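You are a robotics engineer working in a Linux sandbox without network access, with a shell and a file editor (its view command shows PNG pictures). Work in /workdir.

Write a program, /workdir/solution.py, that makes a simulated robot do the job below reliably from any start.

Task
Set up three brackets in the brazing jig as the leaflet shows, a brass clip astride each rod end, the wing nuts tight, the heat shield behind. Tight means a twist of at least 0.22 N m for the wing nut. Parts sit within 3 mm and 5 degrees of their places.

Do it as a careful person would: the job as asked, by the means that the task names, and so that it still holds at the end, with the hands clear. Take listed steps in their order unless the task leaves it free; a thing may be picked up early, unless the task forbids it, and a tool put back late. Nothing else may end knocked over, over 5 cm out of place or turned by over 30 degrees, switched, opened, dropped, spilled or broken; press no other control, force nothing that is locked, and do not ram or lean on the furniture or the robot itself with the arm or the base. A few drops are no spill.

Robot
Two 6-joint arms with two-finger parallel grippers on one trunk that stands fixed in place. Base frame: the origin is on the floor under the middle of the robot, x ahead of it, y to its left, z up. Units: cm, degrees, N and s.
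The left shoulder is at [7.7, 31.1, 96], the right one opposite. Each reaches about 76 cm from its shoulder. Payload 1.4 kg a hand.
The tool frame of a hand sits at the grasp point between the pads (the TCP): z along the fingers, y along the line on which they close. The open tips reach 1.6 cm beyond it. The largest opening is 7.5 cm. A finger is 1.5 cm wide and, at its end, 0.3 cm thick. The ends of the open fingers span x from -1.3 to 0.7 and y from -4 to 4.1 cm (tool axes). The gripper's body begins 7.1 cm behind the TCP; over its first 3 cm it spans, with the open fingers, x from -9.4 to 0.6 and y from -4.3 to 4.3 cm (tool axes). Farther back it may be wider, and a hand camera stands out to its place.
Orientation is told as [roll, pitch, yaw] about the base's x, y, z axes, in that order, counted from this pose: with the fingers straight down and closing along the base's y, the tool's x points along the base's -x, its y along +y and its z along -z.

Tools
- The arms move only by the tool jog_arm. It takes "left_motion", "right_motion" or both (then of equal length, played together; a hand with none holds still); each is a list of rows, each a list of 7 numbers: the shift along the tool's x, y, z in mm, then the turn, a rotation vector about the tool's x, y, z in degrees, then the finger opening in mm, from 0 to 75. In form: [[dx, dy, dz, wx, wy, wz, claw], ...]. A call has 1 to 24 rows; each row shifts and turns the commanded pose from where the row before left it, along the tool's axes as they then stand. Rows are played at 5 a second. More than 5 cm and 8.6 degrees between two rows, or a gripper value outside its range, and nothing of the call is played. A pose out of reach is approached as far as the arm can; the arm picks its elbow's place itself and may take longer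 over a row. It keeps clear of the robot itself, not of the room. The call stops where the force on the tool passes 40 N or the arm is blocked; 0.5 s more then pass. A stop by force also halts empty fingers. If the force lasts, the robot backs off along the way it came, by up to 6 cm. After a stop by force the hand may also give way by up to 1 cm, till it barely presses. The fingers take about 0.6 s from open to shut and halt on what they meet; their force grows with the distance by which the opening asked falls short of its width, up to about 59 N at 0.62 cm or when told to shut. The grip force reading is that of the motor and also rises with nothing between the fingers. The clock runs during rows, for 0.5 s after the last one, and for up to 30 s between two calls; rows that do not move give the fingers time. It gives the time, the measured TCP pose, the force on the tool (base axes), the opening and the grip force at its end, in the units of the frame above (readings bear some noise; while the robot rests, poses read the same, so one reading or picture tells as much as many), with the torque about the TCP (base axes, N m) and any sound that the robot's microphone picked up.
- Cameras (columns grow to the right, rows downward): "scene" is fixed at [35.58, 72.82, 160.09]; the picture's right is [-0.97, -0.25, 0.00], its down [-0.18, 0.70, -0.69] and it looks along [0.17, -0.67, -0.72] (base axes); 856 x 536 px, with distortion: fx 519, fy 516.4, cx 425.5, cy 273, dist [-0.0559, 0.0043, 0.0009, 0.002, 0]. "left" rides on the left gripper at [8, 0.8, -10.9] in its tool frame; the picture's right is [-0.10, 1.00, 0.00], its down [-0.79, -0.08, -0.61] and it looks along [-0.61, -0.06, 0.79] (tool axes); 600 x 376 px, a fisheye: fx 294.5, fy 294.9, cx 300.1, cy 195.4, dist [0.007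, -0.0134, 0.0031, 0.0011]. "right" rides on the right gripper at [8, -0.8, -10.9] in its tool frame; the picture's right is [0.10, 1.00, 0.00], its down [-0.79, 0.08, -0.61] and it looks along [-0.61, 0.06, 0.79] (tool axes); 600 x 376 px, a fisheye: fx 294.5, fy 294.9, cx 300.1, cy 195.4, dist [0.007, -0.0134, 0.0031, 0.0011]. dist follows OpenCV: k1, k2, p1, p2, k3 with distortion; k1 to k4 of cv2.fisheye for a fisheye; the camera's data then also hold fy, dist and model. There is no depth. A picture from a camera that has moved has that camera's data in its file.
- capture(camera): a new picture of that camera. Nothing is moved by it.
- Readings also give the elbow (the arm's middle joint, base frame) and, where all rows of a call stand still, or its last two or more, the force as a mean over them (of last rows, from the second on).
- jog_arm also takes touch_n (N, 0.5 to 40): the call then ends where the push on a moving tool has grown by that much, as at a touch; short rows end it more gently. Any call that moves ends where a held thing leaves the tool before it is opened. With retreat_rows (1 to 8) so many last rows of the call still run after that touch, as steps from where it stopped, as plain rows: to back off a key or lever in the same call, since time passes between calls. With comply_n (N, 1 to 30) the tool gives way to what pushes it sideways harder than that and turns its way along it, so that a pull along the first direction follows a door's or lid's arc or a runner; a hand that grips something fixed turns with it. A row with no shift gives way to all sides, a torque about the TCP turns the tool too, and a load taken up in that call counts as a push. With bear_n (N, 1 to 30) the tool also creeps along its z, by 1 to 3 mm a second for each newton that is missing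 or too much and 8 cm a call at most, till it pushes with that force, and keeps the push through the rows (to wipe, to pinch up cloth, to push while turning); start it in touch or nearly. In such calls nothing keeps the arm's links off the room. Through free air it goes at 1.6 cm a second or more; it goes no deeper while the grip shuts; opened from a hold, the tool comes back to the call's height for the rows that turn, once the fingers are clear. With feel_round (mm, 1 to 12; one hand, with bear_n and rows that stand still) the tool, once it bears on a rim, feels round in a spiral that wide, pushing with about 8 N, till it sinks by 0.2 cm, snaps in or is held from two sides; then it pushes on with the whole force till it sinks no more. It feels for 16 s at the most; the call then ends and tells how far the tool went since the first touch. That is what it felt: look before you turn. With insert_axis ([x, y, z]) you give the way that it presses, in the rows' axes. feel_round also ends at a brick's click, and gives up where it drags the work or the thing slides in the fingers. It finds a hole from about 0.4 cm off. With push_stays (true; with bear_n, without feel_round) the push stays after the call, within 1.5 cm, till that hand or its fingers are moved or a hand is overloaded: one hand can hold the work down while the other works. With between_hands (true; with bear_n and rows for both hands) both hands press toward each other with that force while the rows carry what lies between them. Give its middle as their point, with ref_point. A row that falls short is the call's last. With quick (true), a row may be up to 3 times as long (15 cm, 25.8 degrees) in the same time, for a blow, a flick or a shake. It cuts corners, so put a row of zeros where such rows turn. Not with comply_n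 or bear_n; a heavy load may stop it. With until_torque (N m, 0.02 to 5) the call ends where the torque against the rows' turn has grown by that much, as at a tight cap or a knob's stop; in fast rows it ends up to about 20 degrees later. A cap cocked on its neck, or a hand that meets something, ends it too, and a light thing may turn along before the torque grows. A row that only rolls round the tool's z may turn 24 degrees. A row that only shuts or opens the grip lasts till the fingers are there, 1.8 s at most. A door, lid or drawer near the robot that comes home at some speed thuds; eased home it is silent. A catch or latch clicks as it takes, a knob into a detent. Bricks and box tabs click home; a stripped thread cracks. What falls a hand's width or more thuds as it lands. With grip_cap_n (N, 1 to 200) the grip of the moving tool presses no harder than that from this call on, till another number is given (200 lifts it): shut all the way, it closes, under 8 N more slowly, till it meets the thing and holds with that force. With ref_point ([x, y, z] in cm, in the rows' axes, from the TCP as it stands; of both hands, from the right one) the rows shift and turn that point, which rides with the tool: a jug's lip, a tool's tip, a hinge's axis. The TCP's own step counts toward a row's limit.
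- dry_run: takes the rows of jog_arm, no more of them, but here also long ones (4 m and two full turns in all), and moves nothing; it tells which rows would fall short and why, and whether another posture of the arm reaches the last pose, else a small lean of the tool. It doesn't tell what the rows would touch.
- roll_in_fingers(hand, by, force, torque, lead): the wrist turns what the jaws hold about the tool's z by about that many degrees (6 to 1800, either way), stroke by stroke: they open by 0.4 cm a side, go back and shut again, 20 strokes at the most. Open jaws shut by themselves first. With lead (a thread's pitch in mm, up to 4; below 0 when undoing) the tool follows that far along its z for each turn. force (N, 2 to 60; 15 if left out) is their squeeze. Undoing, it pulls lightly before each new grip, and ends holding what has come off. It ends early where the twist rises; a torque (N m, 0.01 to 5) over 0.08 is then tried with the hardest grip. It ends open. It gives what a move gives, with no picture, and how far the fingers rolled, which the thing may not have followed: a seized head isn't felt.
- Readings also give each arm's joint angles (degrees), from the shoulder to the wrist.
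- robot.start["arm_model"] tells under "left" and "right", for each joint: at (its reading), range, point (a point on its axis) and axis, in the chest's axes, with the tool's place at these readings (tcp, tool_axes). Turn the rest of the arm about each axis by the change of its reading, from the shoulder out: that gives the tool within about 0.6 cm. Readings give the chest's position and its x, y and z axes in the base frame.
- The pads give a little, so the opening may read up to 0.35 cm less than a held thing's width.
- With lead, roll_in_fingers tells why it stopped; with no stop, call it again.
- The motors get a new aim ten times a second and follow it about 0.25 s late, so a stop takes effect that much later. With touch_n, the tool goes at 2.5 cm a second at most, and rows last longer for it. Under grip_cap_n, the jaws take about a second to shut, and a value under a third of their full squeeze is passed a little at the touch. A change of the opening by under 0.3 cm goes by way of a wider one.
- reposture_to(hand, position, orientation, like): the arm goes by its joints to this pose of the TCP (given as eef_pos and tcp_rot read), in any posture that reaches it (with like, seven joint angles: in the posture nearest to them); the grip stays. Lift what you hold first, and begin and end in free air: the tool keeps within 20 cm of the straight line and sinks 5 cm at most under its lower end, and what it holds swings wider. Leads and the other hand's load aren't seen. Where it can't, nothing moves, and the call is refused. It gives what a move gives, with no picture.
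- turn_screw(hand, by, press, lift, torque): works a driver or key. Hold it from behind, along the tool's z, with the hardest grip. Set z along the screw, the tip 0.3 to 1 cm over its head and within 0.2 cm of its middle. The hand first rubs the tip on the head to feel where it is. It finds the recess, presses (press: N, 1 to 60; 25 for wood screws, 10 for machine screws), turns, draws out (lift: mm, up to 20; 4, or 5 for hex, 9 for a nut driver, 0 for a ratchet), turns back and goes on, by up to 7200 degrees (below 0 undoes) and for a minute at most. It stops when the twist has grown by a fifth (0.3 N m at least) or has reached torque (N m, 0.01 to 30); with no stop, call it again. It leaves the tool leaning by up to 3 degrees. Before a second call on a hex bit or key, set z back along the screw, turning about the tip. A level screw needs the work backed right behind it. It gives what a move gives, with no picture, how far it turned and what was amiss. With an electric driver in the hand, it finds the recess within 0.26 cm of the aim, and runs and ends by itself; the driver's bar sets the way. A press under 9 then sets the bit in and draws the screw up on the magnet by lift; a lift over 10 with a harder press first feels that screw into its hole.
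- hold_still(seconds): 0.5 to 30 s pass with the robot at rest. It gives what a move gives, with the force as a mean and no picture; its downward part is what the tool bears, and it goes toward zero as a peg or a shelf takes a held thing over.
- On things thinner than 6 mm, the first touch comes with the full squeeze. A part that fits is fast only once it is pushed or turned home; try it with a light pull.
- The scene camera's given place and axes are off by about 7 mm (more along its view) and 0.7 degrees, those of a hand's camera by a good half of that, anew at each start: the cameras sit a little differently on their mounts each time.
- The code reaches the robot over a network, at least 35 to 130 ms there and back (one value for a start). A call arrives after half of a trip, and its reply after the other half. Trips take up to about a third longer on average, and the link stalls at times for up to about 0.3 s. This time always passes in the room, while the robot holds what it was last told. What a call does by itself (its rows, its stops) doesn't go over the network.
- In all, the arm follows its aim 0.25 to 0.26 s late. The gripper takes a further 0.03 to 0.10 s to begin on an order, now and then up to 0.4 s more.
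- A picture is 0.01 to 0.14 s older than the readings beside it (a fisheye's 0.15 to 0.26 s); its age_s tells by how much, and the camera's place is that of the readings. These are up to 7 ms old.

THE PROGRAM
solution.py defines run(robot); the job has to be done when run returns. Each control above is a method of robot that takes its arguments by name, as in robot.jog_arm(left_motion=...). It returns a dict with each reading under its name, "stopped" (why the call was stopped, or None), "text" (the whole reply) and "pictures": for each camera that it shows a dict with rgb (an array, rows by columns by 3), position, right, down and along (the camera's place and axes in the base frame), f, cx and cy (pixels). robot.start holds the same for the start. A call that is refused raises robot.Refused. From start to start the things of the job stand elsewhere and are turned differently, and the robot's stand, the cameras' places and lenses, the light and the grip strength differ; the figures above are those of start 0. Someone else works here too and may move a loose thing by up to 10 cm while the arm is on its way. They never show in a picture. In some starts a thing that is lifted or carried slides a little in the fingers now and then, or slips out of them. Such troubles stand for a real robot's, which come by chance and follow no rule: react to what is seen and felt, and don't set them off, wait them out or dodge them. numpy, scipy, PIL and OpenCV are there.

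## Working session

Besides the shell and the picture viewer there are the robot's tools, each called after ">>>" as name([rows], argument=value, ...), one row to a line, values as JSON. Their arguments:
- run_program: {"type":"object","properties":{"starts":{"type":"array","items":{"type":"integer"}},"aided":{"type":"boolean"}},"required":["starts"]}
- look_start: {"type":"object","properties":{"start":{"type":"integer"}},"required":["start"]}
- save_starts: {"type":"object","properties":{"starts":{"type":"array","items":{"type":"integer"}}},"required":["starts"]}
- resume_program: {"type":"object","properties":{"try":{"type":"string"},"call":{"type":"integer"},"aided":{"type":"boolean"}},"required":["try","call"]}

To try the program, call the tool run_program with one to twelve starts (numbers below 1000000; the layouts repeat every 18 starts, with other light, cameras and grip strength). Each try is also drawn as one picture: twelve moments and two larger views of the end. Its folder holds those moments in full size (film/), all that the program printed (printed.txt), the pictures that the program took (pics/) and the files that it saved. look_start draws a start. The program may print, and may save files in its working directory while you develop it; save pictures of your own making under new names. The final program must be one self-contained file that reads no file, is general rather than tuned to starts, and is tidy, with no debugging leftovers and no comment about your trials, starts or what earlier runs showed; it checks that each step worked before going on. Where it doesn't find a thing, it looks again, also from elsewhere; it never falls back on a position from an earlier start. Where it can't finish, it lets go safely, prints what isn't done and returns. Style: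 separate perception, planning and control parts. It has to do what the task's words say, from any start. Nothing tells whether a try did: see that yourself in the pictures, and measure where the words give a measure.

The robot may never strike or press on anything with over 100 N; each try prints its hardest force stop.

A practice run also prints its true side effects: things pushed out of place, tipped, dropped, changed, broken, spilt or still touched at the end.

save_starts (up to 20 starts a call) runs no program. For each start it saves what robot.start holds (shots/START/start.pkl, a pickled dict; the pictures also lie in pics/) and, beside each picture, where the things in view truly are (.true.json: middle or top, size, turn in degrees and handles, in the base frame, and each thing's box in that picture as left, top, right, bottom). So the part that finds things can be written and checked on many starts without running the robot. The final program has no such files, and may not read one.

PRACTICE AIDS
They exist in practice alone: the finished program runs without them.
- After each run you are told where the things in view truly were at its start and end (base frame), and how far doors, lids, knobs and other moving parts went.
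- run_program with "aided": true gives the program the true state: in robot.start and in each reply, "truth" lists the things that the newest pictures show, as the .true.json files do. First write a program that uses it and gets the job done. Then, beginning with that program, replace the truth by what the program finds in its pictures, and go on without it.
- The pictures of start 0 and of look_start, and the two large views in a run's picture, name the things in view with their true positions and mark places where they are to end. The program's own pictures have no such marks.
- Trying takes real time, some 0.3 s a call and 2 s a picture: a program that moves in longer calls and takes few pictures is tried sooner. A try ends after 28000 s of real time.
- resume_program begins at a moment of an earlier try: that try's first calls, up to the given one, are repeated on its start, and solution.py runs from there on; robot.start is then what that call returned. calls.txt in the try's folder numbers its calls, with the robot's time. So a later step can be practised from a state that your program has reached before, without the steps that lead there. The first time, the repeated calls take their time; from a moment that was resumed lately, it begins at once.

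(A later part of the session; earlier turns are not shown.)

```bash
cd /workdir && cat src/a_geometry.py src/b_models.py
```

```text
import collections
import contextlib
import copy
import functools
import itertools
import math

import cv2
import numpy as np
from scipy.optimize import linprog
from scipy.spatial import ConvexHull
from scipy.spatial.transform import Rotation

# =============================================================================
# Geometry (cm and degrees; a pose is a 4 x 4 matrix)
# =============================================================================

X, Y, Z = np.eye(3)


def rot(axis, degrees):
    """Rotation matrix about a unit axis."""
    x, y, z = axis
    k = np.array([[0, -z, y], [z, 0, -x], [-y, x, 0]], float)
    angle = math.radians(degrees)
    return np.eye(3) + math.sin(angle) * k + (1 - math.cos(angle)) * k @ k


def pose(place=(0, 0, 0), turn=None):
    out = np.eye(4)
    out[:3, 3] = place
    if turn is not None:
        out[:3, :3] = turn
    return out


def flat_pose(x, y, z, yaw=0.0):
    return pose((x, y, z), rot(Z, yaw))


def inverse(a):
    return pose(-a[:3, :3].T @ a[:3, 3], a[:3, :3].T)


def carry(a, points):
    """The points of a frame, seen from the frame in which it has the pose a."""
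    return np.asarray(points, float) @ a[:3, :3].T + a[:3, 3]


def shifted(a, shift):
    return pose(a[:3, 3] + shift, a[:3, :3])


def turned(a, turn, pivot):
    """The pose a after a turn about a point, both given in the outer frame."""
    return pose(pivot + turn @ (a[:3, 3] - pivot), turn @ a[:3, :3])


def step_pose(step):
    """Pose from a shift and a rotation vector in degrees."""
    angle = np.linalg.norm(step[3:])
    return pose(step[:3], rot(np.asarray(step[3:]) / angle, angle) if angle > 1e-9 else None)


def pose_step(a):
    return np.r_[a[:3, 3], Rotation.from_matrix(a[:3, :3]).as_rotvec(degrees=True)]


def adjoint(a):
    """Takes a small step in the axes of a pose to the same motion in the axes of the outer frame."""
    out = np.zeros((6, 6))
    out[:3, :3] = out[3:, 3:] = a[:3, :3]
    out[:3, 3:] = np.radians(np.cross(a[:3, 3], a[:3, :3].T).T)
    return out


def spread_of(shift, turn):
    """Covariance of a step, from standard deviations (one or three each) of its shift and turn."""
    return np.diag(np.r_[np.broadcast_to(shift, 3), np.broadcast_to(turn, 3)].astype(float) ** 2)


def between(a, b, share):
    """The pose at a share of the straight way from a to b."""
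    return a @ step_pose(pose_step(inverse(a) @ b) * share)


def distance(a, b):
    return float(np.linalg.norm(a[:3, 3] - b[:3, 3]))


def angle_between(a, b):
    return math.degrees(math.acos(np.clip((np.trace(a[:3, :3].T @ b[:3, :3]) - 1) / 2, -1, 1)))


def yaw_of(a):
    return math.degrees(math.atan2(a[1, 0], a[0, 0]))


def tilt_of(a):
    return math.degrees(math.acos(np.clip(a[2, 2], -1, 1)))


def wrap(degrees, period=360.0):
    return (degrees + period / 2) % period - period / 2


def unit(v):
    v = np.asarray(v, float)
    return v / np.maximum(np.linalg.norm(v, axis=-1, keepdims=True), 1e-12)


def box(xs, ys, zs):
    return np.array(list(itertools.product(xs, ys, zs)), float)


def grid(spans, step):
    """Shifts that fill a box with the given half widths."""
    return box(*(np.arange(-round(span / step), round(span / step) + 1) * step for span in spans))


def prism(outline, low, high):
    return np.array([(x, y, z) for z in (low, high) for x, y in outline], float)


def arc(x, y, radius, first=0.0, last=360.0, count=25):
    angles = np.radians(np.linspace(first, last, count))
    return np.c_[x + radius * np.cos(angles), y + radius * np.sin(angles)]


def lathe(x, y, profile):
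    """Points of a round upright body; the profile lists (radius, height)."""
    return np.array([(u, v, z) for radius, z in profile for u, v in arc(x, y, radius)[:-1]])


class Shape:
    """A rigid body made of convex pieces, with points along the edges that a camera may see.

    A brass body is told by its colour, which shows only its silhouette.
    """

    def __init__(self, spacing=0.25, brass=False):
        self.spacing, self.brass = spacing, brass
        self.pieces = []
        self._edges = []

    def add(self, points, shade=0, edges=True, keep=None, crease=32.0):
        """Add a convex piece. shade is -1 or 1 if it shows darker or lighter than what lies round it."""
        hull = ConvexHull(points)
        corners = hull.points[hull.vertices]
        middle = (corners.min(0) + corners.max(0)) / 2
        planes = hull.equations[np.unique(hull.equations.round(5), axis=0, return_index=True)[1]]
        self.pieces.append((planes, middle, np.linalg.norm(corners - middle, axis=1).max(), corners))
        for face, (triangle, neighbours) in enumerate(zip(hull.simplices, hull.neighbors)):
            for k, other in enumerate(neighbours):
                one, two = hull.equations[face, :3], hull.equations[other, :3]
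                if edges and other > face and one @ two < 0.9999:
                    a, b = hull.points[np.delete(triangle, k)]
                    if keep is None or keep(a, b):
                        self._edges.append((a, b, one, two, one @ two < math.cos(math.radians(crease)), shade))
        return self

    def mark(self, line, normal):
        """Add a line that lies on a face, such as the rim of a hole."""
        normal = np.array(normal, float)
        self._edges += [(a, b, normal, normal, True, 0) for a, b in zip(line, line[1:])]
        return self

    def samples(self):
        """Points, tangents, the two faces' normals, whether sharp, shade and length of edge."""
        rows = []
        for a, b, one, two, sharp, shade in self._edges:
            length = np.linalg.norm(b - a)
            count = max(1, round(length / self.spacing))
            for share in (np.arange(count) + 0.5) / count:
                rows.append((a + share * (b - a), (b - a) / length, one, two, sharp, shade, length / count))
        return [np.array(column) for column in zip(*rows)]

    def corners(self):
        return np.concatenate([piece[3] for piece in self.pieces])

    def middle(self):
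        return (self.corners.min(0) + self.corners.max(0)) / 2

    def radius(self):
        return np.linalg.norm(self.corners - self.middle, axis=1).max()

    def balls(self):
        """The middles and radii of the pieces."""
        return np.array([piece[1] for piece in self.pieces]), np.array([piece[2] for piece in self.pieces])

    def hides(self, eye, points, slack=0.03):
        """Which of the points the body hides from the eye (all in its own frame)."""
        hidden = np.zeros(len(points), bool)
        lengths = np.linalg.norm(points - eye, axis=1)
        rays = (points - eye) / lengths[:, None]
        middles, radii = self.balls
        along = rays @ (middles - eye).T
        close = (((middles - eye) ** 2).sum(1) - along ** 2 < radii ** 2) & (along - radii < lengths[:, None])
        for index in np.flatnonzero(close.any(0)):
            planes, near = self.pieces[index][0], np.flatnonzero(close[:, index] & ~hidden)
            height = planes[:, :3] @ eye + planes[:, 3] + slack
            slope = rays[near] @ planes[:, :3].T
            reach = -height / np.where(np.abs(slope) < 1e-9, 1e-9, slope)
            enter = np.where(slope < -1e-9, reach, 0).max(1)
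            leave = np.where(slope >= -1e-9, reach, np.inf).min(1)
            hidden[near] = enter < np.minimum(leave, lengths[near] + 5 * min(slack, 0))
        return hidden

    def gap(self, points):
        """About how far each point lies outside the body; below zero inside."""
        gaps = np.full(len(points), np.inf)
        for planes, _, _, _ in self.pieces:
            gaps = np.minimum(gaps, (points @ planes[:, :3].T + planes[:, 3]).max(1))
        return gaps

    def columns(self, where, cell):
        """For each piece at a pose: the cells of a level grid that it covers, and its bottom and top there."""
        for planes, _, _, corners in self.pieces:
            corners, planes = carry(where, corners)[:, :2] / cell, planes @ inverse(where)
            low, high = np.ceil(corners.min(0)).astype(int), np.floor(corners.max(0)).astype(int)
            cells = np.mgrid[low[0]:high[0] + 1, low[1]:high[1] + 1].reshape(2, -1).T
            under = planes[:, 2] < -1e-6
            heights = -(cell * cells @ planes[:, :2].T + planes[:, 3]) / np.where(under, planes[:, 2], planes[:, 2] + 2e-6)
            bottom, top = heights[:, under].max(1), heights[:, ~under].min(1)
            yield cells[top > bottom], bottom[top > bottom], top[top > bottom]

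    def underside(self, where, cell=0.1):
        """Points of the body's lower faces at a pose."""
        return np.concatenate([np.c_[cells * cell, bottom] for cells, bottom, _ in self.columns(where, cell)])


# =============================================================================
# Models: the things of the job, the hand and the arm
# =============================================================================

TABLE = 74.0
BOARD = 74.9
JIG_TOP = 81.2
STATIONS = (11.5, 0.0, -11.5)
STUD_TOP = 3.7
FORK_X = 9.0
NEAREST = 17.0
TABLE_EDGE = -20.5
IN_HOLDERS = flat_pose(13.0, 0, 0)
PEDESTALS = (-11.45, -3.45, 4.6)
THREAD = 0.65
STRAP_OVER = pose((0, 0, 1.77), rot(Y, 180))


def ring(x, y, radius, z):
    return np.c_[arc(x, y, radius, count=17), np.full(17, z)]


def tube(a, b, radius):
    side = unit(np.cross(b - a, Z))
    section = arc(0, 0, radius, count=17)[:-1] @ np.array([side, Z])
    return np.r_[a + section, b + section]


def jig_shape():
    shape = Shape(0.3)
    shape.add(box((-10.78, 10.78), (-16.97, 16.97), (-0.8, 0)), keep=lambda a, b: min(a[2], b[2]) > -0.1)
    shape.add(box((-11.1, 11.1), (-17.5, 17.5), (TABLE - JIG_TOP, -0.8)), edges=False)
    shape.add(box((-10.5, 10.5), (-20.0, 20.0), (TABLE - JIG_TOP, TABLE - JIG_TOP + 0.6)), edges=False)
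    for y in STATIONS:
        shape.add(box((-7.97, -4.4), (y - 2.97, y + 4.17), (0, 0.76)))
        shape.add(box((-1.55, 6.4), (y - 2.57, y + 2.57), (0, 0.98)))
        shape.add([(u, v, z) for radius, z in ((2.02, 0.98), (2.02, 1.35), (1.88, 1.51))
                   for u, v in (*arc(3.02, y, radius, -90, 90, 13), (-1.55, y + radius), (-1.55, y - radius))], crease=60)
        shape.add(lathe(0, y, [(0.36, 1.51), (0.36, STUD_TOP - 0.08), (0.28, STUD_TOP)]), crease=80)
        for u, v, low, high in ((-7.38, 3.4, 0.76, 1.62), (-7.38, -0.8, 0.76, 1.62), (6.11, 0, 0.98, 2.1)):
            shape.add(lathe(u, y + v, [(0.27, low), (0.27, low + 0.58), (0.06, high)]), crease=80)
    for side in (1, -1):
        for face in (1, -1):
            shape.add([(FORK_X + face * x, side * y, z) for y in (9.42, 11.61)
                       for x, z in ((0.69, 0), (1.0, 0), (0.69, 2.1), (1.02, 2.74))], shade=-1, crease=170)
        shape.add(box((FORK_X - 1, FORK_X + 1), (side * 11.61, side * 11.84), (0, 1.93)), shade=-1, crease=170)
    return shape


def sheet_shape():
    shape = Shape().add(prism([(2.41, 4.9), (-2.41, 4.9), (-2.41, -3.16), (2.41, -4.93)], 0, 0.2), crease=170)
    return shape.mark(ring(-1.19, 3.47, 0.34, 0.2), Z).mark(ring(-1.19, -0.74, 0.34, 0.2), Z)


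def rod_shape():
    shape = Shape()
    bend = np.c_[arc(3.13, 0, 2.42, -90, 90, 11), np.full(11, 0.3)]
    for end in bend[[0, -1]]:
        shape.add(tube(end - 8.95 * X, end, 0.3), keep=lambda a, b: min(a[0], b[0]) < 0, crease=170)
    for a, b in zip(bend, bend[1:]):
        shape.add(tube(a, b, 0.3), keep=lambda p, q: np.linalg.norm(p - q) > 0.3, crease=170)
    return shape


def clip_shape():
    shape = Shape(0.1, brass=True)
    for side in (1, -1):
        shape.add(box((-0.6, 0.6), (side * 0.36, side * 0.5), (0, 0.68)), shade=1, crease=170)
    top = [(x, side * y, z) for x in (-0.6, 0.6) for side in (1, -1) for y, z in ((0.5, 0.68), (0.465, 0.78), (0.38, 0.82))]
    return shape.add(top, shade=1, crease=170)


def strap_shape():
    shape = Shape(0.2).add(box((-1, 1), (-3.19, 3.19), (0.39, 1.38)),
                           keep=lambda a, b: max(a[2], b[2]) > 1 or abs(a[1] - b[1]) > 1)
    for side in (1, -1):
        shape.add(box((-1, 1), (side * 2.82, side * 3.19), (0, 0.39)), keep=lambda a, b: min(a[2], b[2]) < 0.1)
    return shape.mark(ring(0, 0, 0.46, 1.38), Z).mark(ring(0, 0, 0.46, 0.39), -Z)


def nut_shape():
    shape = Shape(0.15).add(lathe(0, 0, [(0.85, 0), (0.85, 1.03)])).mark(ring(0, 0, 0.34, 1.03), Z)
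    wing = ((0.75, 0.1), (1.91, 1.19), (1.91, 1.76), (1.73, 2.04), (1.1, 2.04), (0.57, 1.03))
    for side in (1, -1):
        shape.add([(side * x, y, z) for y in (-0.19, 0.19) for x, z in wing], crease=170)
    return shape


def board_shape(blocks, plain=()):
    shape = Shape(0.5).add(box((-16, 16), (-12, 12), (-0.8, 0)))
    for index, (xs, ys, height) in enumerate([*blocks, *plain]):
        shape.add(box(xs, ys, (0, height)), edges=index < len(blocks))
    return shape


def finger_shape(side):
    """One finger, with its pad in the plane y = 0 of the tool frame."""
    tip = box((-0.79, 0.58), (0.06 * side, 0.3 * side), (1.6,))
    knee, root = ([(far, 0.06 * side, z), (near, 0.06 * side, z), (near, thick * side, z), (far / 2, thick * side * 0.55, z)]
                  for far, near, thick, z in ((-2.7, 0.67, 0.77, -1.29), (-4.54, 0.7, 2.0, -4.3)))
    shape = Shape(0.2)
    for points in (np.r_[tip, knee], np.r_[knee, root]):
        shape.add(points, shade=-1, keep=lambda a, b: abs(a[2] - b[2]) > 0.01 or a[2] > 1, crease=170)
    return shape.add(np.r_[root, box((-7.5, 0.8), (0, 3.0 * side), (-7.1,))], edges=False)


SHAPES = {
    "jig": jig_shape(), "sheet": sheet_shape(), "rod": rod_shape(), "clip": clip_shape(),
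    "strap": strap_shape(), "nut": nut_shape(),
    "shield": Shape(0.4).add(box((-0.6, 0.6), (-11.5, 11.5), (0, 7.6))),
    "sheet board": board_shape([((13 + face * 0.65, 13 + face * 1.68), (y - 1.12, y + 1.12), 1.83)
                                for face in (1, -1) for y in (8, -8)],
                               [((x - 1.24, x + 1.24), (2.2, 8.9), 0.9) for x in PEDESTALS]),
    "rod board": board_shape([((x - 0.48, x + 0.48), (-11.4, 11.4), 1.0) for x in (11.15, 2.5)]),
}
# Per part: how many, the period of its turn about the upright, and the ways in which it can lie.
UPRIGHT = np.eye(3)
KINDS = {
    "sheet": (3, 360, [UPRIGHT, rot(X, 180)]),
    "rod": (3, 360, [UPRIGHT]),
    "clip": (6, 180, [UPRIGHT, rot(X, 90), rot(Y, 90), rot(X, 180)]),
    "strap": (3, 180, [UPRIGHT, rot(Y, 90), rot(Y, 180)]),
    "nut": (3, 180, [UPRIGHT, rot(X, 180), rot(X, 110)]),
    "shield": (1, 180, [UPRIGHT, rot(Y, 90)]),
}
WEIGHTS = {"sheet": 0.4, "rod": 0.3, "clip": 0.0, "strap": 0.45, "nut": 0.1, "shield": 1.2}
# How far a part can shift and turn on its seat.
PLAY = {"sheet": ((0.05, 0.05, 0.02), (0.2, 0.2, 1.2)), "rod": ((0.08, 0.08, 0.02), (0.2, 0.2, 1.0)),
        "clip": ((0.3, 0.04, 0.02), (1.0, 1.0, 2.5)), "strap": ((0.06, 0.06, 0.03), (0.3, 0.3, 3.0)),
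        "nut": ((0.04, 0.04, 0.15), (1.0, 1.0, 8.0)), "shield": ((0.06, 0.08, 0.02), (0.1, 1.5, 0.3))}
FINGERS = {side: finger_shape(side) for side in (1, -1)}
PAD = np.array([(0.58, 0, 1.6), (-0.79, 0, 1.6), (-4.54, 0, -4.3), (0.7, 0, -4.3)])
PALM = Shape().add(box((-9.4, 0.9), (-4.6, 4.6), (-16.0, -6.6)), edges=False)


def pad_inset(points):
    """How far points of the tool frame lie inside the outline of the pads."""
    sides = unit(np.cross(Y, np.roll(PAD, -1, 0) - PAD))
    sides *= np.sign(((PAD.mean(0) - PAD) * sides).sum(1))[:, None]
    return (points @ sides.T - (PAD * sides).sum(1)).min(-1)


def hand_bodies(tool, opening):
    return [(FINGERS[side], tool @ pose((0, side * opening / 2, 0))) for side in (1, -1)] + [(PALM, tool)]


DOWN = np.diag([-1.0, 1.0, -1.0])
SHOULDERS = {"left": np.array([6.0, 30.0, 96.0]), "right": np.array([6.0, -30.0, 96.0])}
UPPER_ARM, FOREARM, ELBOW_BEND = 26.4, math.hypot(24.5, 6.0), math.degrees(math.atan2(6.0, 24.5))
WRIST_LINK, TOOL_OFFSET = 7.4, np.array([4.4, 0.0, 16.63])
JOINT_LIMITS = np.array([[-100, -40, 14, -88, -84, -118], [100, 100, 165, 88, 84, 118]])


def leaning(azimuth, tilt):
    """The tool's axes when its fingers lean from straight down toward an azimuth."""
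    return rot(Z, azimuth) @ rot(Y, -tilt) @ DOWN


def links(joints):
    """The frames of shoulder, elbow, the two wrist joints and tool, seen from the arm's foot."""
    frames = [pose(turn=rot(Z, joints[0])) @ pose((2, 0, 0), rot(Y, joints[1]))]
    frames.append(frames[-1] @ pose((0, 0, UPPER_ARM), rot(Y, joints[2])))
    frames.append(frames[-1] @ pose((-6.0, 0, 24.5), rot(Y, joints[3])))
    frames.append(frames[-1] @ pose((0, 0, WRIST_LINK), rot(X, -joints[4]) @ rot(Z, joints[5])))
    return frames + [frames[-1] @ pose(TOOL_OFFSET)]


def tool_pose(joints):
    return links(joints)[-1]


def joint_twists(joints):
    """For each joint a column: the step, seen from the arm's foot, by which one degree moves the tool."""
    shoulder, elbow, wrist, flange, _ = links(joints)
    points = np.array([np.zeros(3)] + [frame[:3, 3] for frame in (shoulder, elbow, wrist, flange, flange)])
    axes = np.array([Z, shoulder[:3, 1], elbow[:3, 1], wrist[:3, 1], -wrist[:3, 0], flange[:3, 2]])
    return np.c_[np.radians(np.cross(points, axes)), axes].T


def solve_joints(tools):
    """Joint angles for one tool pose or many, and how far the arm is from being stretched out."""
    turn = tools[..., :3, :3]
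    wrist = tools[..., :3, 3] - turn @ TOOL_OFFSET
    swing = np.arctan2(wrist[..., 1], wrist[..., 0])
    c, s = np.cos(swing)[..., None], np.sin(swing)[..., None]
    out, across, up = c * turn[..., 0, :] + s * turn[..., 1, :], c * turn[..., 1, :] - s * turn[..., 0, :], turn[..., 2, :]
    pitch = np.arctan2(out[..., 2], up[..., 2]) % math.tau
    radius = np.hypot(wrist[..., 0], wrist[..., 1]) - 2 - WRIST_LINK * np.sin(pitch)
    height = wrist[..., 2] - WRIST_LINK * np.cos(pitch)
    reach = np.hypot(radius, height)
    elbow = np.arccos(np.clip((reach ** 2 - UPPER_ARM ** 2 - FOREARM ** 2) / (2 * UPPER_ARM * FOREARM), -1, 1))
    lift = np.arctan2(radius, height) - np.arctan2(FOREARM * np.sin(elbow), UPPER_ARM + FOREARM * np.cos(elbow))
    elbow = elbow + math.radians(ELBOW_BEND)
    joints = [swing, lift, elbow, pitch - lift - elbow, np.arcsin(np.clip(across[..., 2], -1, 1)),
              np.arctan2(across[..., 0], across[..., 1])]
    return np.degrees(np.stack(joints, -1)), UPPER_ARM + FOREARM - reach


def room_to_limits(joints, slack, beyond=0.0):
    """Degrees to the nearest limit of a joint, below zero past it; 1 cm short of the stretched arm counts as 4."""
    return np.minimum(np.minimum(joints - JOINT_LIMITS[0], JOINT_LIMITS[1] - joints).min(-1) + beyond, 6 * slack - 2)
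```

```bash
cd /workdir && cat src/c_vision.py src/d_belief.py
```

```text
# =============================================================================
# Perception: pictures, and fitting the edges of known shapes to them
# =============================================================================

class Picture:
    """One camera picture with its lens."""

    DIRECTIONS = 8
    SATURATION = 3.0

    def __init__(self, data):
        self.rgb = np.asarray(data["rgb"], np.float32)
        self.focal = np.array([data["f"], data.get("fy", data["f"])], float)
        self.centre = np.array([data["cx"], data["cy"]], float)
        self.dist = np.asarray(data.get("dist", np.zeros(5)), float)
        self.fisheye = data.get("model") == "fisheye"
        axes = Rotation.from_matrix(np.array([data["right"], data["down"], data["along"]], float).T)
        self.told = pose(data["position"], axes.as_matrix())
        self.size = np.array(self.rgb.shape[1::-1])
        self.rgb *= 170.0 / max(float(np.percentile(self.rgb.max(2), 90)), 30.0)
        self.colours = cv2.GaussianBlur(self.rgb, (0, 0), 0.6)
        grey = self.colours.mean(2, keepdims=True)
        self.show(grey + self.SATURATION * cv2.GaussianBlur(self.colours - grey, (0, 0), 0.5), 1)

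    def show(self, smooth, mask):
        self.smooth, self.mask, self._ridges, self._brass = smooth, mask, {}, None
        self.slopes = [mask * cv2.Sobel(smooth, cv2.CV_32F, *order, scale=0.125) for order in ((1, 0), (0, 1))]
        return self

    @property
    def brass(self):
        """The picture in shades of grey that are light on brass: where there is little blue, or a glare amid wood."""
        def yellow(colours):
            _, green, blue = cv2.split(colours)
            return np.maximum((green - blue) / (np.minimum(green + blue, 220) + 25), 0)

        if self._brass is None:
            round_about = cv2.medianBlur(np.minimum(self.colours, 255).astype(np.uint8), 41).astype(np.float32)
            glare = np.maximum((self.colours - round_about) / (round_about + 25), 0)[..., 2]
            shades = 60 + 300 * (yellow(self.colours) + 0.8 * glare * np.clip(8 * yellow(round_about) - 0.6, 0, 1))
            self._brass = copy.copy(self).show(cv2.merge([shades] * 3), self.mask)
        return self._brass

    def pixels(self, points):
        """Where points of the camera's frame show."""
        x, y, z = np.moveaxis(points, -1, 0)
        k = self.dist.tolist()
        if self.fisheye:
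            radius = np.maximum(np.hypot(x, y), 1e-9)
            angle = np.arctan2(radius, z)
            a = angle * angle
            scale = angle * (1 + a * (k[0] + a * (k[1] + a * (k[2] + a * k[3])))) / radius
            return np.stack([x * scale, y * scale], -1) * self.focal + self.centre
        x, y = x / np.maximum(z, 1e-3), y / np.maximum(z, 1e-3)
        a = np.minimum(x * x + y * y, 2.0)
        scale = 1 + a * (k[0] + a * (k[1] + a * k[4]))
        return np.stack([x * scale + 2 * k[2] * x * y + k[3] * (a + 2 * x * x),
                         y * scale + 2 * k[3] * x * y + k[2] * (a + 2 * y * y)], -1) * self.focal + self.centre

    def covers(self, pixels, margin=3.0):
        inside = ((pixels > margin) & (pixels < self.size - 1 - margin)).all(-1)
        if self.fisheye:
            inside &= np.linalg.norm(pixels - self.centre, axis=-1) < 1.0 * self.focal[0] - margin
        return inside

    @staticmethod
    def sample(image, pixels):
        maps = pixels.astype(np.float32)
        return cv2.remap(image, maps[..., 0], maps[..., 1], cv2.INTER_LINEAR, borderMode=cv2.BORDER_REPLICATE)

    def without(self, strokes):
        """The picture with its edges wiped out along some strokes (pairs of pixels)."""
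        mask = np.ones(self.rgb.shape[:2], np.uint8)
        cv2.polylines(mask, list(np.rint(strokes).astype(np.int32)), False, 0, 3)
        return copy.copy(self).show(self.smooth, mask[..., None])

    def ridges(self, blur):
        """For each of some directions, how much of an edge across it lies near each pixel."""
        if not self._ridges:
            light = cv2.GaussianBlur(self.smooth.mean(2), (0, 0), 2.0) + 40.0
            gx, gy = self.slopes
            xx, xy, yy = (cv2.transform(a * b, np.ones((1, 3))) for a, b in ((gx, gx), (gx, gy), (gy, gy)))
            blind = ~self.covers(np.moveaxis(np.indices(self.size[::-1])[::-1], 0, -1))
            self._ridges[0] = []
            for angle in np.arange(self.DIRECTIONS) * math.pi / self.DIRECTIONS:
                c, s = math.cos(angle), math.sin(angle)
                across = np.maximum(c * c * xx + 2 * c * s * xy + s * s * yy, 0)
                edge = np.maximum(np.sqrt(across) - 1.5 * np.sqrt(np.maximum(xx + yy - across, 0)), 0) / light
                edge = edge / (edge + 0.06)
                edge[blind] = 0
                self._ridges[0].append(edge - 0.7 * cv2.blur(edge, (25, 25)))
        if blur not in self._ridges:
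            self._ridges[blur] = np.array([cv2.GaussianBlur(edge, (0, 0), blur) for edge in self._ridges[0]])
        return self._ridges[blur]


class Outline:
    """The edge points of some bodies that a picture should show.

    bodies and screens list (shape, pose) in a frame of the caller's choice, and camera is the
    camera's pose in that frame. Screens only hide things; share tells how much of the outline is
    in view. A step is a shift of the bodies and a turn about the middle of the points.
    """

    MODEL_ERROR = 0.03

    def __init__(self, picture, camera, bodies, screens=()):
        self.picture, self.view = picture.brass if bodies[0][0].brass else picture, inverse(camera)
        eye = camera[:3, 3]
        columns = []
        for shape, where in bodies:
            points, tangents, one, two, sharp, shade, length = shape.samples
            own_eye = carry(inverse(where), eye)
            to_eye = unit(own_eye - points)
            faces = np.c_[(one * to_eye).sum(1), (two * to_eye).sum(1)]
            rim = (faces > 0).sum(1) == 1
            seen = rim | (sharp & (faces.min(1) > 0.08))
            outward = unit(np.cross(tangents, to_eye))
            outward *= np.sign((outward * (one + two)).sum(1))[:, None]
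            if shape.brass:
                seen[seen] = ~shape.hides(own_eye, (points + 0.09 * outward - 3 * to_eye)[seen], 0.0)
            turn = where[:3, :3].T
            columns.append((carry(where, points[seen]), tangents[seen] @ turn, outward[seen] @ turn,
                            (shade * rim)[seen], length[seen]))
        columns = [np.concatenate(column) for column in zip(*columns)]
        ahead = carry(self.view, columns[0])
        keep = np.flatnonzero(picture.covers(picture.pixels(ahead)) & (ahead[:, 2] > 1))
        shares = [len(keep) / len(ahead)]
        for group, slack in ((bodies, 0.03), (screens, -0.05)):
            before = max(len(keep), 1)
            for shape, where in group:
                back = inverse(where)
                keep = keep[~shape.hides(carry(back, eye), carry(back, columns[0][keep]), slack)]
            shares.append(len(keep) / before)
        self.share = shares[0] * shares[2]
        self.points, self.tangents, self.outward, self.shade, self.lengths = (column[keep] for column in columns)
        self.middle = self.points.mean(0) if len(keep) else np.zeros(3)
        self.place(np.zeros(6))

    def motion(self, step):
        """A step as a change of pose."""
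        return pose(self.middle) @ step_pose(step) @ pose(-self.middle)

    def place(self, step):
        """Find the points' pixels and normals after a step, and how a further step moves them."""
        view = self.view @ self.motion(step)
        ahead = carry(view, self.points)
        self.pixels = self.picture.pixels(ahead)
        slopes = (self.picture.pixels(ahead[:, None] + 0.01 * view[:3, :3].T) - self.pixels[:, None]) / 0.01
        along, out = (np.einsum("nk,nkp->np", vectors, slopes) for vectors in (self.tangents, self.outward))
        self.normals = unit(along)[:, ::-1] * (1, -1)
        self.normals *= np.where((self.normals * out).sum(1) < 0, -1, 1)[:, None]
        self.strokes = self.pixels[:, None] + (along * self.lengths[:, None])[:, None] * [[-0.5], [0.5]]
        self.weights = np.minimum(np.linalg.norm(along, axis=1) * self.lengths / 4.0, 1.0)
        self.size = self.weights.sum()
        self.slack = np.hypot(1.0, self.MODEL_ERROR * self.picture.focal[0] / np.linalg.norm(ahead, axis=1))
        pull = np.einsum("nkp,np->nk", slopes, self.normals / self.slack[:, None])
        self.rows = np.c_[pull, np.radians(np.cross(self.points - self.middle, pull))]

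    def measure(self, span):
        """How far along its normal each point finds an edge (in units of its slack), and how clear that is (0 to 1)."""
        picture = self.picture
        steps = np.arange(-math.ceil(span) - 1, math.ceil(span) + 1.1, 0.5)
        spots = self.pixels[:, None] + steps[:, None] * (self.normals * self.slack[:, None])[:, None]
        gx, gy = (picture.sample(s, spots) for s in picture.slopes)
        nx, ny = self.normals[:, 0, None, None], self.normals[:, 1, None, None]
        across, along = gx * nx + gy * ny, gy * nx - gx * ny
        strength = np.linalg.norm(across, axis=2)
        light = picture.sample(picture.smooth, spots).mean(2) + 40.0
        clear = np.maximum(strength - np.linalg.norm(along, axis=2), 0) / light
        clear[across.sum(2) * self.shade[:, None] > 0] = 0
        clear = clear / (clear + 0.05)
        peak = (strength[:, 1:-1] >= strength[:, :-2]) & (strength[:, 1:-1] > strength[:, 2:])
        merit = peak * clear[:, 1:-1] * np.exp(-0.5 * (steps[1:-1] / (0.6 * span)) ** 2)
        rows, best = np.arange(len(spots)), merit.argmax(1) + 1
        before, at, after = (strength[rows, best + k] for k in (-1, 0, 1))
        offsets = steps[best] + 0.25 * np.clip((before - after) / np.minimum(before - 2 * at + after, -1e-6), -1, 1)
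        return offsets, clear[rows, best] * (merit.max(1) > 0)

    def support(self):
        """For each point, how well the picture bears it out (0 to 1)."""
        offsets, clear = self.measure(2.5)
        return np.minimum(clear / 0.5, 1) * np.exp(-0.5 * offsets ** 2)

    def match(self, steps, blur, most=100):
        """How well the picture's edges match after each of many steps, or of many plain shifts."""
        picture, turn = self.picture, self.view[:3, :3]
        chosen = np.searchsorted(np.cumsum(self.weights) / self.size, (np.arange(most) + 0.5) / most)
        angles = np.arctan2(self.normals[chosen, 1], self.normals[chosen, 0])
        layers = np.round(angles / math.pi * picture.DIRECTIONS).astype(int) % picture.DIRECTIONS
        arms = (self.points[chosen] - self.middle).astype(np.float32)
        maps, scores = picture.ridges(blur), []
        for part in np.array_split(steps, 1 + len(steps) // 1000):
            turns = turn @ Rotation.from_rotvec(part[:, 3:], degrees=True).as_matrix() if part.shape[1] > 3 else turn[None]
            points = arms @ turns.transpose(0, 2, 1).astype(np.float32)
            points = points + carry(self.view, self.middle + part[:, :3]).astype(np.float32)[:, None]
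            spots = np.clip(np.rint(picture.pixels(points)), 0, picture.size - 1).astype(int)
            scores.append(maps[layers, spots[..., 1], spots[..., 0]].mean(1))
        return np.concatenate(scores)

    def guesses(self, spread, count):
        """Some distinct steps that match well, given the covariance of the step."""
        moves = np.sqrt(self.weights / self.size)[:, None] * self.rows
        metric = moves.T @ moves
        doubt = math.sqrt(np.trace(metric @ spread))
        if doubt < 1.0 or not count:
            return []
        blurs = (4.0, 4.0, 2.0, 2.0, 1.0) if doubt > 6 and self.size > 40 else (2.0, 2.0, 1.0, 1.0)
        random = np.random.default_rng(0)
        normal = random.normal(size=(int(np.clip(60 * doubt ** 2, 300, 5000)), 6))
        steps = 1.3 * normal @ np.linalg.cholesky(spread + 1e-9 * np.eye(6)).T
        scores = self.match(steps, blurs[0], 60) - 0.001 * (normal ** 2).sum(1)
        # What is still in doubt once the outline is placed to within a few pixels.
        rest = spread - spread @ np.linalg.solve(metric @ spread + (2 * blurs[0]) ** 2 * np.eye(6), metric @ spread)
        found = []
        for _ in range(count if doubt > 3 else 1):
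            step, cloud = steps[scores.argmax()], (rest + rest.T) / 2
            scores[np.einsum("ni,ij,nj->n", steps - step, metric, steps - step) < (2 * blurs[0]) ** 2] = -np.inf
            for blur in blurs:
                tries = np.r_[[step], random.multivariate_normal(step, cloud, 200)]
                best = tries[np.argsort(-self.match(tries, blur, 80))[:16]]
                step, cloud = best.mean(0), 0.8 * np.cov(best.T) + 0.2 * cloud
            found.append(step)
        return found


class Fit:
    """Where a picture shows some bodies that were expected, within a covariance, at their given poses.

    motion takes them from there to where they are seen. information and pull tell, for steps
    about the anchor, how firmly the picture holds them there and which way it still draws them.
    merit is about the share of the outline that is borne out; evidence also grows with its length.
    """

    EDGE_NOISE = 0.6
    MODEL_NOISE = 0.02
    SIZE_NOISE = 0.03
    BRASS_SIZE_NOISE = 0.15

    def __init__(self, picture, camera, bodies, screens, spread, motion):
        back = inverse(motion)
        self.outline = outline = Outline(picture, back @ camera, bodies, [(s, back @ w) for s, w in screens])
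        self.merit = self.evidence = 0.0
        if outline.size < 4:
            return
        self.anchor = pose(outline.middle)
        to_anchor = adjoint(inverse(self.anchor))
        spread = to_anchor @ spread @ to_anchor.T
        expected, step = pose_step(inverse(self.anchor) @ back @ self.anchor), np.zeros(6)
        for span in (4.0, 3.0, 3.0, 2.0, 2.0):
            offsets, clear = outline.measure(span)
            weights = outline.weights * clear / (1 + (offsets / (0.3 * span)) ** 2) ** 2 / self.EDGE_NOISE ** 2
            held = outline.rows.T @ (outline.rows * weights[:, None])
            pull = outline.rows.T @ (weights * offsets) + held @ step
            strain = np.linalg.solve(np.eye(6) + held @ spread, pull - held @ expected)
            step = expected + spread @ strain
            outline.place(step)
        extent = math.sqrt(((outline.points - outline.middle) ** 2).sum(1).mean())
        # How large a body looks tells little of how far away it is.
        size_noise = self.BRASS_SIZE_NOISE if bodies[0][0].brass else self.SIZE_NOISE
        depth = np.r_[outline.middle - (back @ camera)[:3, 3], 0, 0, 0] * size_noise / extent
        floor = spread_of(self.MODEL_NOISE, math.degrees(self.MODEL_NOISE / extent)) + np.outer(depth, depth)
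        soften = np.linalg.inv(np.eye(6) + held @ floor)
        self.motion = motion @ outline.motion(step)
        self.information, self.pull = soften @ held, soften @ (pull - held @ step)
        self.merit = float(outline.support() @ outline.weights / outline.size - 0.004 * strain @ spread @ strain)
        self.evidence = outline.size * max(self.merit - 0.25, 1e-3)

    def outweighs(self, other, margin):
        """Whether this fit is better than another, and not merely by hiding the edges that do not match."""
        return self.merit > other.merit and self.evidence > other.evidence + margin * other.outline.size


def best_fit(picture, camera, bodies, screens, spread, guesses=3, possible=None):
    """The best Fit, of a possible motion, from the expected pose and some guesses; None if too little is in view."""
    outline = Outline(picture, camera, bodies, screens)
    if outline.size < 6:
        return None
    to_middle = adjoint(pose(-outline.middle))
    steps = [np.zeros(6)] + outline.guesses(to_middle @ spread @ to_middle.T, guesses)
    fits = [Fit(picture, camera, bodies, screens, spread, outline.motion(step)) for step in steps]
    fits = [fit for fit in fits if fit.evidence and (possible is None or possible(fit.motion))]
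    return max(fits, key=lambda fit: fit.evidence, default=None)


# =============================================================================
# Perception: one Kalman filter over the errors of the arms, the cameras and the things
# =============================================================================

class Belief:
    """The joint covariance of the errors of all frames."""

    def __init__(self):
        self.frames = []
        self.cov = np.zeros((0, 0))

    def join(self, frame):
        self.frames.append(frame)
        self.cov = np.pad(self.cov, (0, 6))
        return slice(len(self.cov) - 6, len(self.cov))

    def learn(self, frame, anchor, observer, seen, information, pull=np.zeros(6)):
        """Take in that an anchor on a frame has the pose seen in the frame of an observer."""
        total = np.zeros(len(self.cov))
        for _ in range(3):
            back = inverse(frame.pose @ anchor)
            rows = adjoint(back) @ (frame.twists() - observer.twists())
            gain = np.linalg.solve(np.eye(6) + rows @ self.cov @ rows.T @ information, rows @ self.cov).T
            miss = pose_step(back @ observer.pose @ seen)
            change = gain @ (information @ (miss + rows @ total) + pull) - total
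            total += change
            for other in self.frames:
                other.correct(change[other.span])
            if np.abs(change).max() < 0.3:
                break
        self.cov -= gain @ information @ rows @ self.cov
        self.cov = (self.cov + self.cov.T) / 2


class Frame:
    """An uncertain pose in a parent frame; its error is a step in its own axes."""

    def __init__(self, belief, parent, local, spread):
        self.belief, self.parent, self.local = belief, parent, local
        self.span = belief.join(self)
        belief.cov[self.span, self.span] = spread

    @property
    def pose(self):
        return self.local if self.parent is None else self.parent.pose @ self.local

    def correct(self, step):
        if step.any():
            self.local = self.local @ step_pose(step)

    def own_twists(self):
        return adjoint(self.pose)

    def twists(self):
        """How each error of the belief moves this frame, as a step in the base frame."""
        rows = np.zeros((6, len(self.belief.cov))) if self.parent is None else self.parent.twists()
        rows[:, self.span] = self.own_twists()
        return rows

    def spread(self, observer):
        """The covariance of this frame's pose against another's, in its own axes."""
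        rows = adjoint(inverse(self.pose)) @ (self.twists() - observer.twists())
        return rows @ self.belief.cov @ rows.T

    def loosen(self, spread, axes=None, keep=1.0):
        """Allow for a chance motion, given about a pose of the base frame; keep is what stays of the old error."""
        to_own = np.eye(6) if axes is None else adjoint(inverse(self.pose) @ axes)
        self.belief.cov[self.span] *= keep
        self.belief.cov[:, self.span] *= keep
        self.belief.cov[self.span, self.span] += to_own @ spread @ to_own.T

    def turn_axes(self, turn):
        """Give the frame other axes."""
        rows, cov = adjoint(inverse(turn)), self.belief.cov
        cov[self.span] = rows @ cov[self.span]
        cov[:, self.span] = cov[:, self.span] @ rows.T
        self.local = self.local @ turn

    def restart(self, where, spread):
        """Forget what was known of the frame, and take it to be at a pose of the base frame."""
        self.local = inverse(self.parent.pose) @ where
        self.loosen(spread, keep=0.0)

    def attach(self, parent):
        """Ride on another frame from now on."""
        rows, cov = adjoint(inverse(self.pose)) @ (self.twists() - parent.twists()), self.belief.cov
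        cov[self.span] = rows @ cov
        cov[:, self.span] = cov @ rows.T
        self.local, self.parent = inverse(parent.pose) @ self.pose, parent

    def pin(self, where, spread, observer, axes=None):
        """Take in that the frame is at a pose, within a covariance about some axes, against an observer."""
        axes = where if axes is None else axes
        self.belief.learn(self, inverse(where) @ axes, observer, inverse(observer.pose) @ axes, np.linalg.inv(spread))


class Joints(Frame):
    """The tool as the joint readings give it; its errors are the offsets of those readings."""

    def __init__(self, belief, base):
        super().__init__(belief, base, None, np.diag([0.5, 0.7, 0.7, 3.5, 3.5, 3.5]) ** 2)
        self.offsets = np.zeros(6)
        self.move_to(np.zeros(6))

    def move_to(self, readings):
        self.readings = readings
        self.local = tool_pose(readings + self.offsets)

    def correct(self, step):
        self.offsets = self.offsets + step
        self.move_to(self.readings)

    def own_twists(self):
        return adjoint(self.parent.pose) @ joint_twists(self.readings + self.offsets)


class Thing(Frame):
    """A part or a fixture."""

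    def __init__(self, belief, parent, kind, local, spread):
        super().__init__(belief, parent, local, spread)
        self.kind, self.shape = kind, SHAPES[kind]
        self.seat, self.merits, self.failures, self.revised = None, [], 0, False

    @property
    def centre(self):
        return carry(self.pose, self.shape.middle)

    @property
    def merit(self):
        """How well the pictures have borne it out."""
        return float(np.mean(self.merits[-3:])) if self.merits else 1.0

    @property
    def body(self):
        return self.shape, self.pose


class Hand:
    """What is believed of one arm: where its tool and camera truly are at given readings."""

    PLAY = spread_of(0.08, 0.22)
    BEND = spread_of(0.3, 0.7)
    UPRIGHT = solve_joints(pose((42.0, 0.0, -6.0), DOWN))[0]

    def __init__(self, belief, floor, side, start):
        self.side = side
        self.base = Frame(belief, floor, pose(SHOULDERS[side]), spread_of((1.5, 1.5, 1.0), (0.4, 0.4, 0.8)))
        self.joints = Joints(belief, self.base)
        self.tool = Frame(belief, self.joints, np.eye(4), self.PLAY)
        # With the fingers straight down, the place of the tool is read to within some millimetres.
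        self.joints.move_to(self.UPRIGHT)
        self.joints.pin(self.joints.pose, spread_of(0.35, 1000.0), floor)
        self.take(start)
        mount = inverse(self.tool.pose) @ Picture(start["pictures"][side]).told
        self.camera = Frame(belief, self.tool, mount, spread_of(0.45, 0.45))

    def take(self, reply):
        """Take the readings of a reply. The play of the joints changes as they move."""
        turn = Rotation.from_euler("xyz", reply[self.side + "_tcp_rot"], degrees=True).as_matrix() @ DOWN
        readings = solve_joints(pose(reply[self.side + "_eef_pos"] - SHOULDERS[self.side], turn))[0]
        moved = np.linalg.norm(readings - self.joints.readings)
        keep = math.exp(-moved / 15.0 - min(moved, 0.5) / 10.0)
        self.tool.local = step_pose(keep * pose_step(self.tool.local))
        self.tool.loosen((1 - keep ** 2) * self.PLAY, keep=keep)
        self.joints.move_to(readings)
        self.opening = reply[self.side + "_gripper_width"]

    def tool_at(self, readings):
        return self.base.pose @ tool_pose(readings + self.joints.offsets) @ self.tool.local

    def readings_for(self, tools):
        """The readings at which the tool truly has a pose (or many), and the room left to the arm's limits.

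        The controller holds the readings to those limits, and the arm's own stops hold the true joints.
        """
        joints, slack = solve_joints(inverse(self.base.pose) @ tools @ inverse(self.tool.local))
        readings = joints - self.joints.offsets
        true_room = room_to_limits(*solve_joints(pose(-SHOULDERS[self.side]) @ tools), 2.0)
        return readings, np.minimum(room_to_limits(readings, slack), true_room)
```

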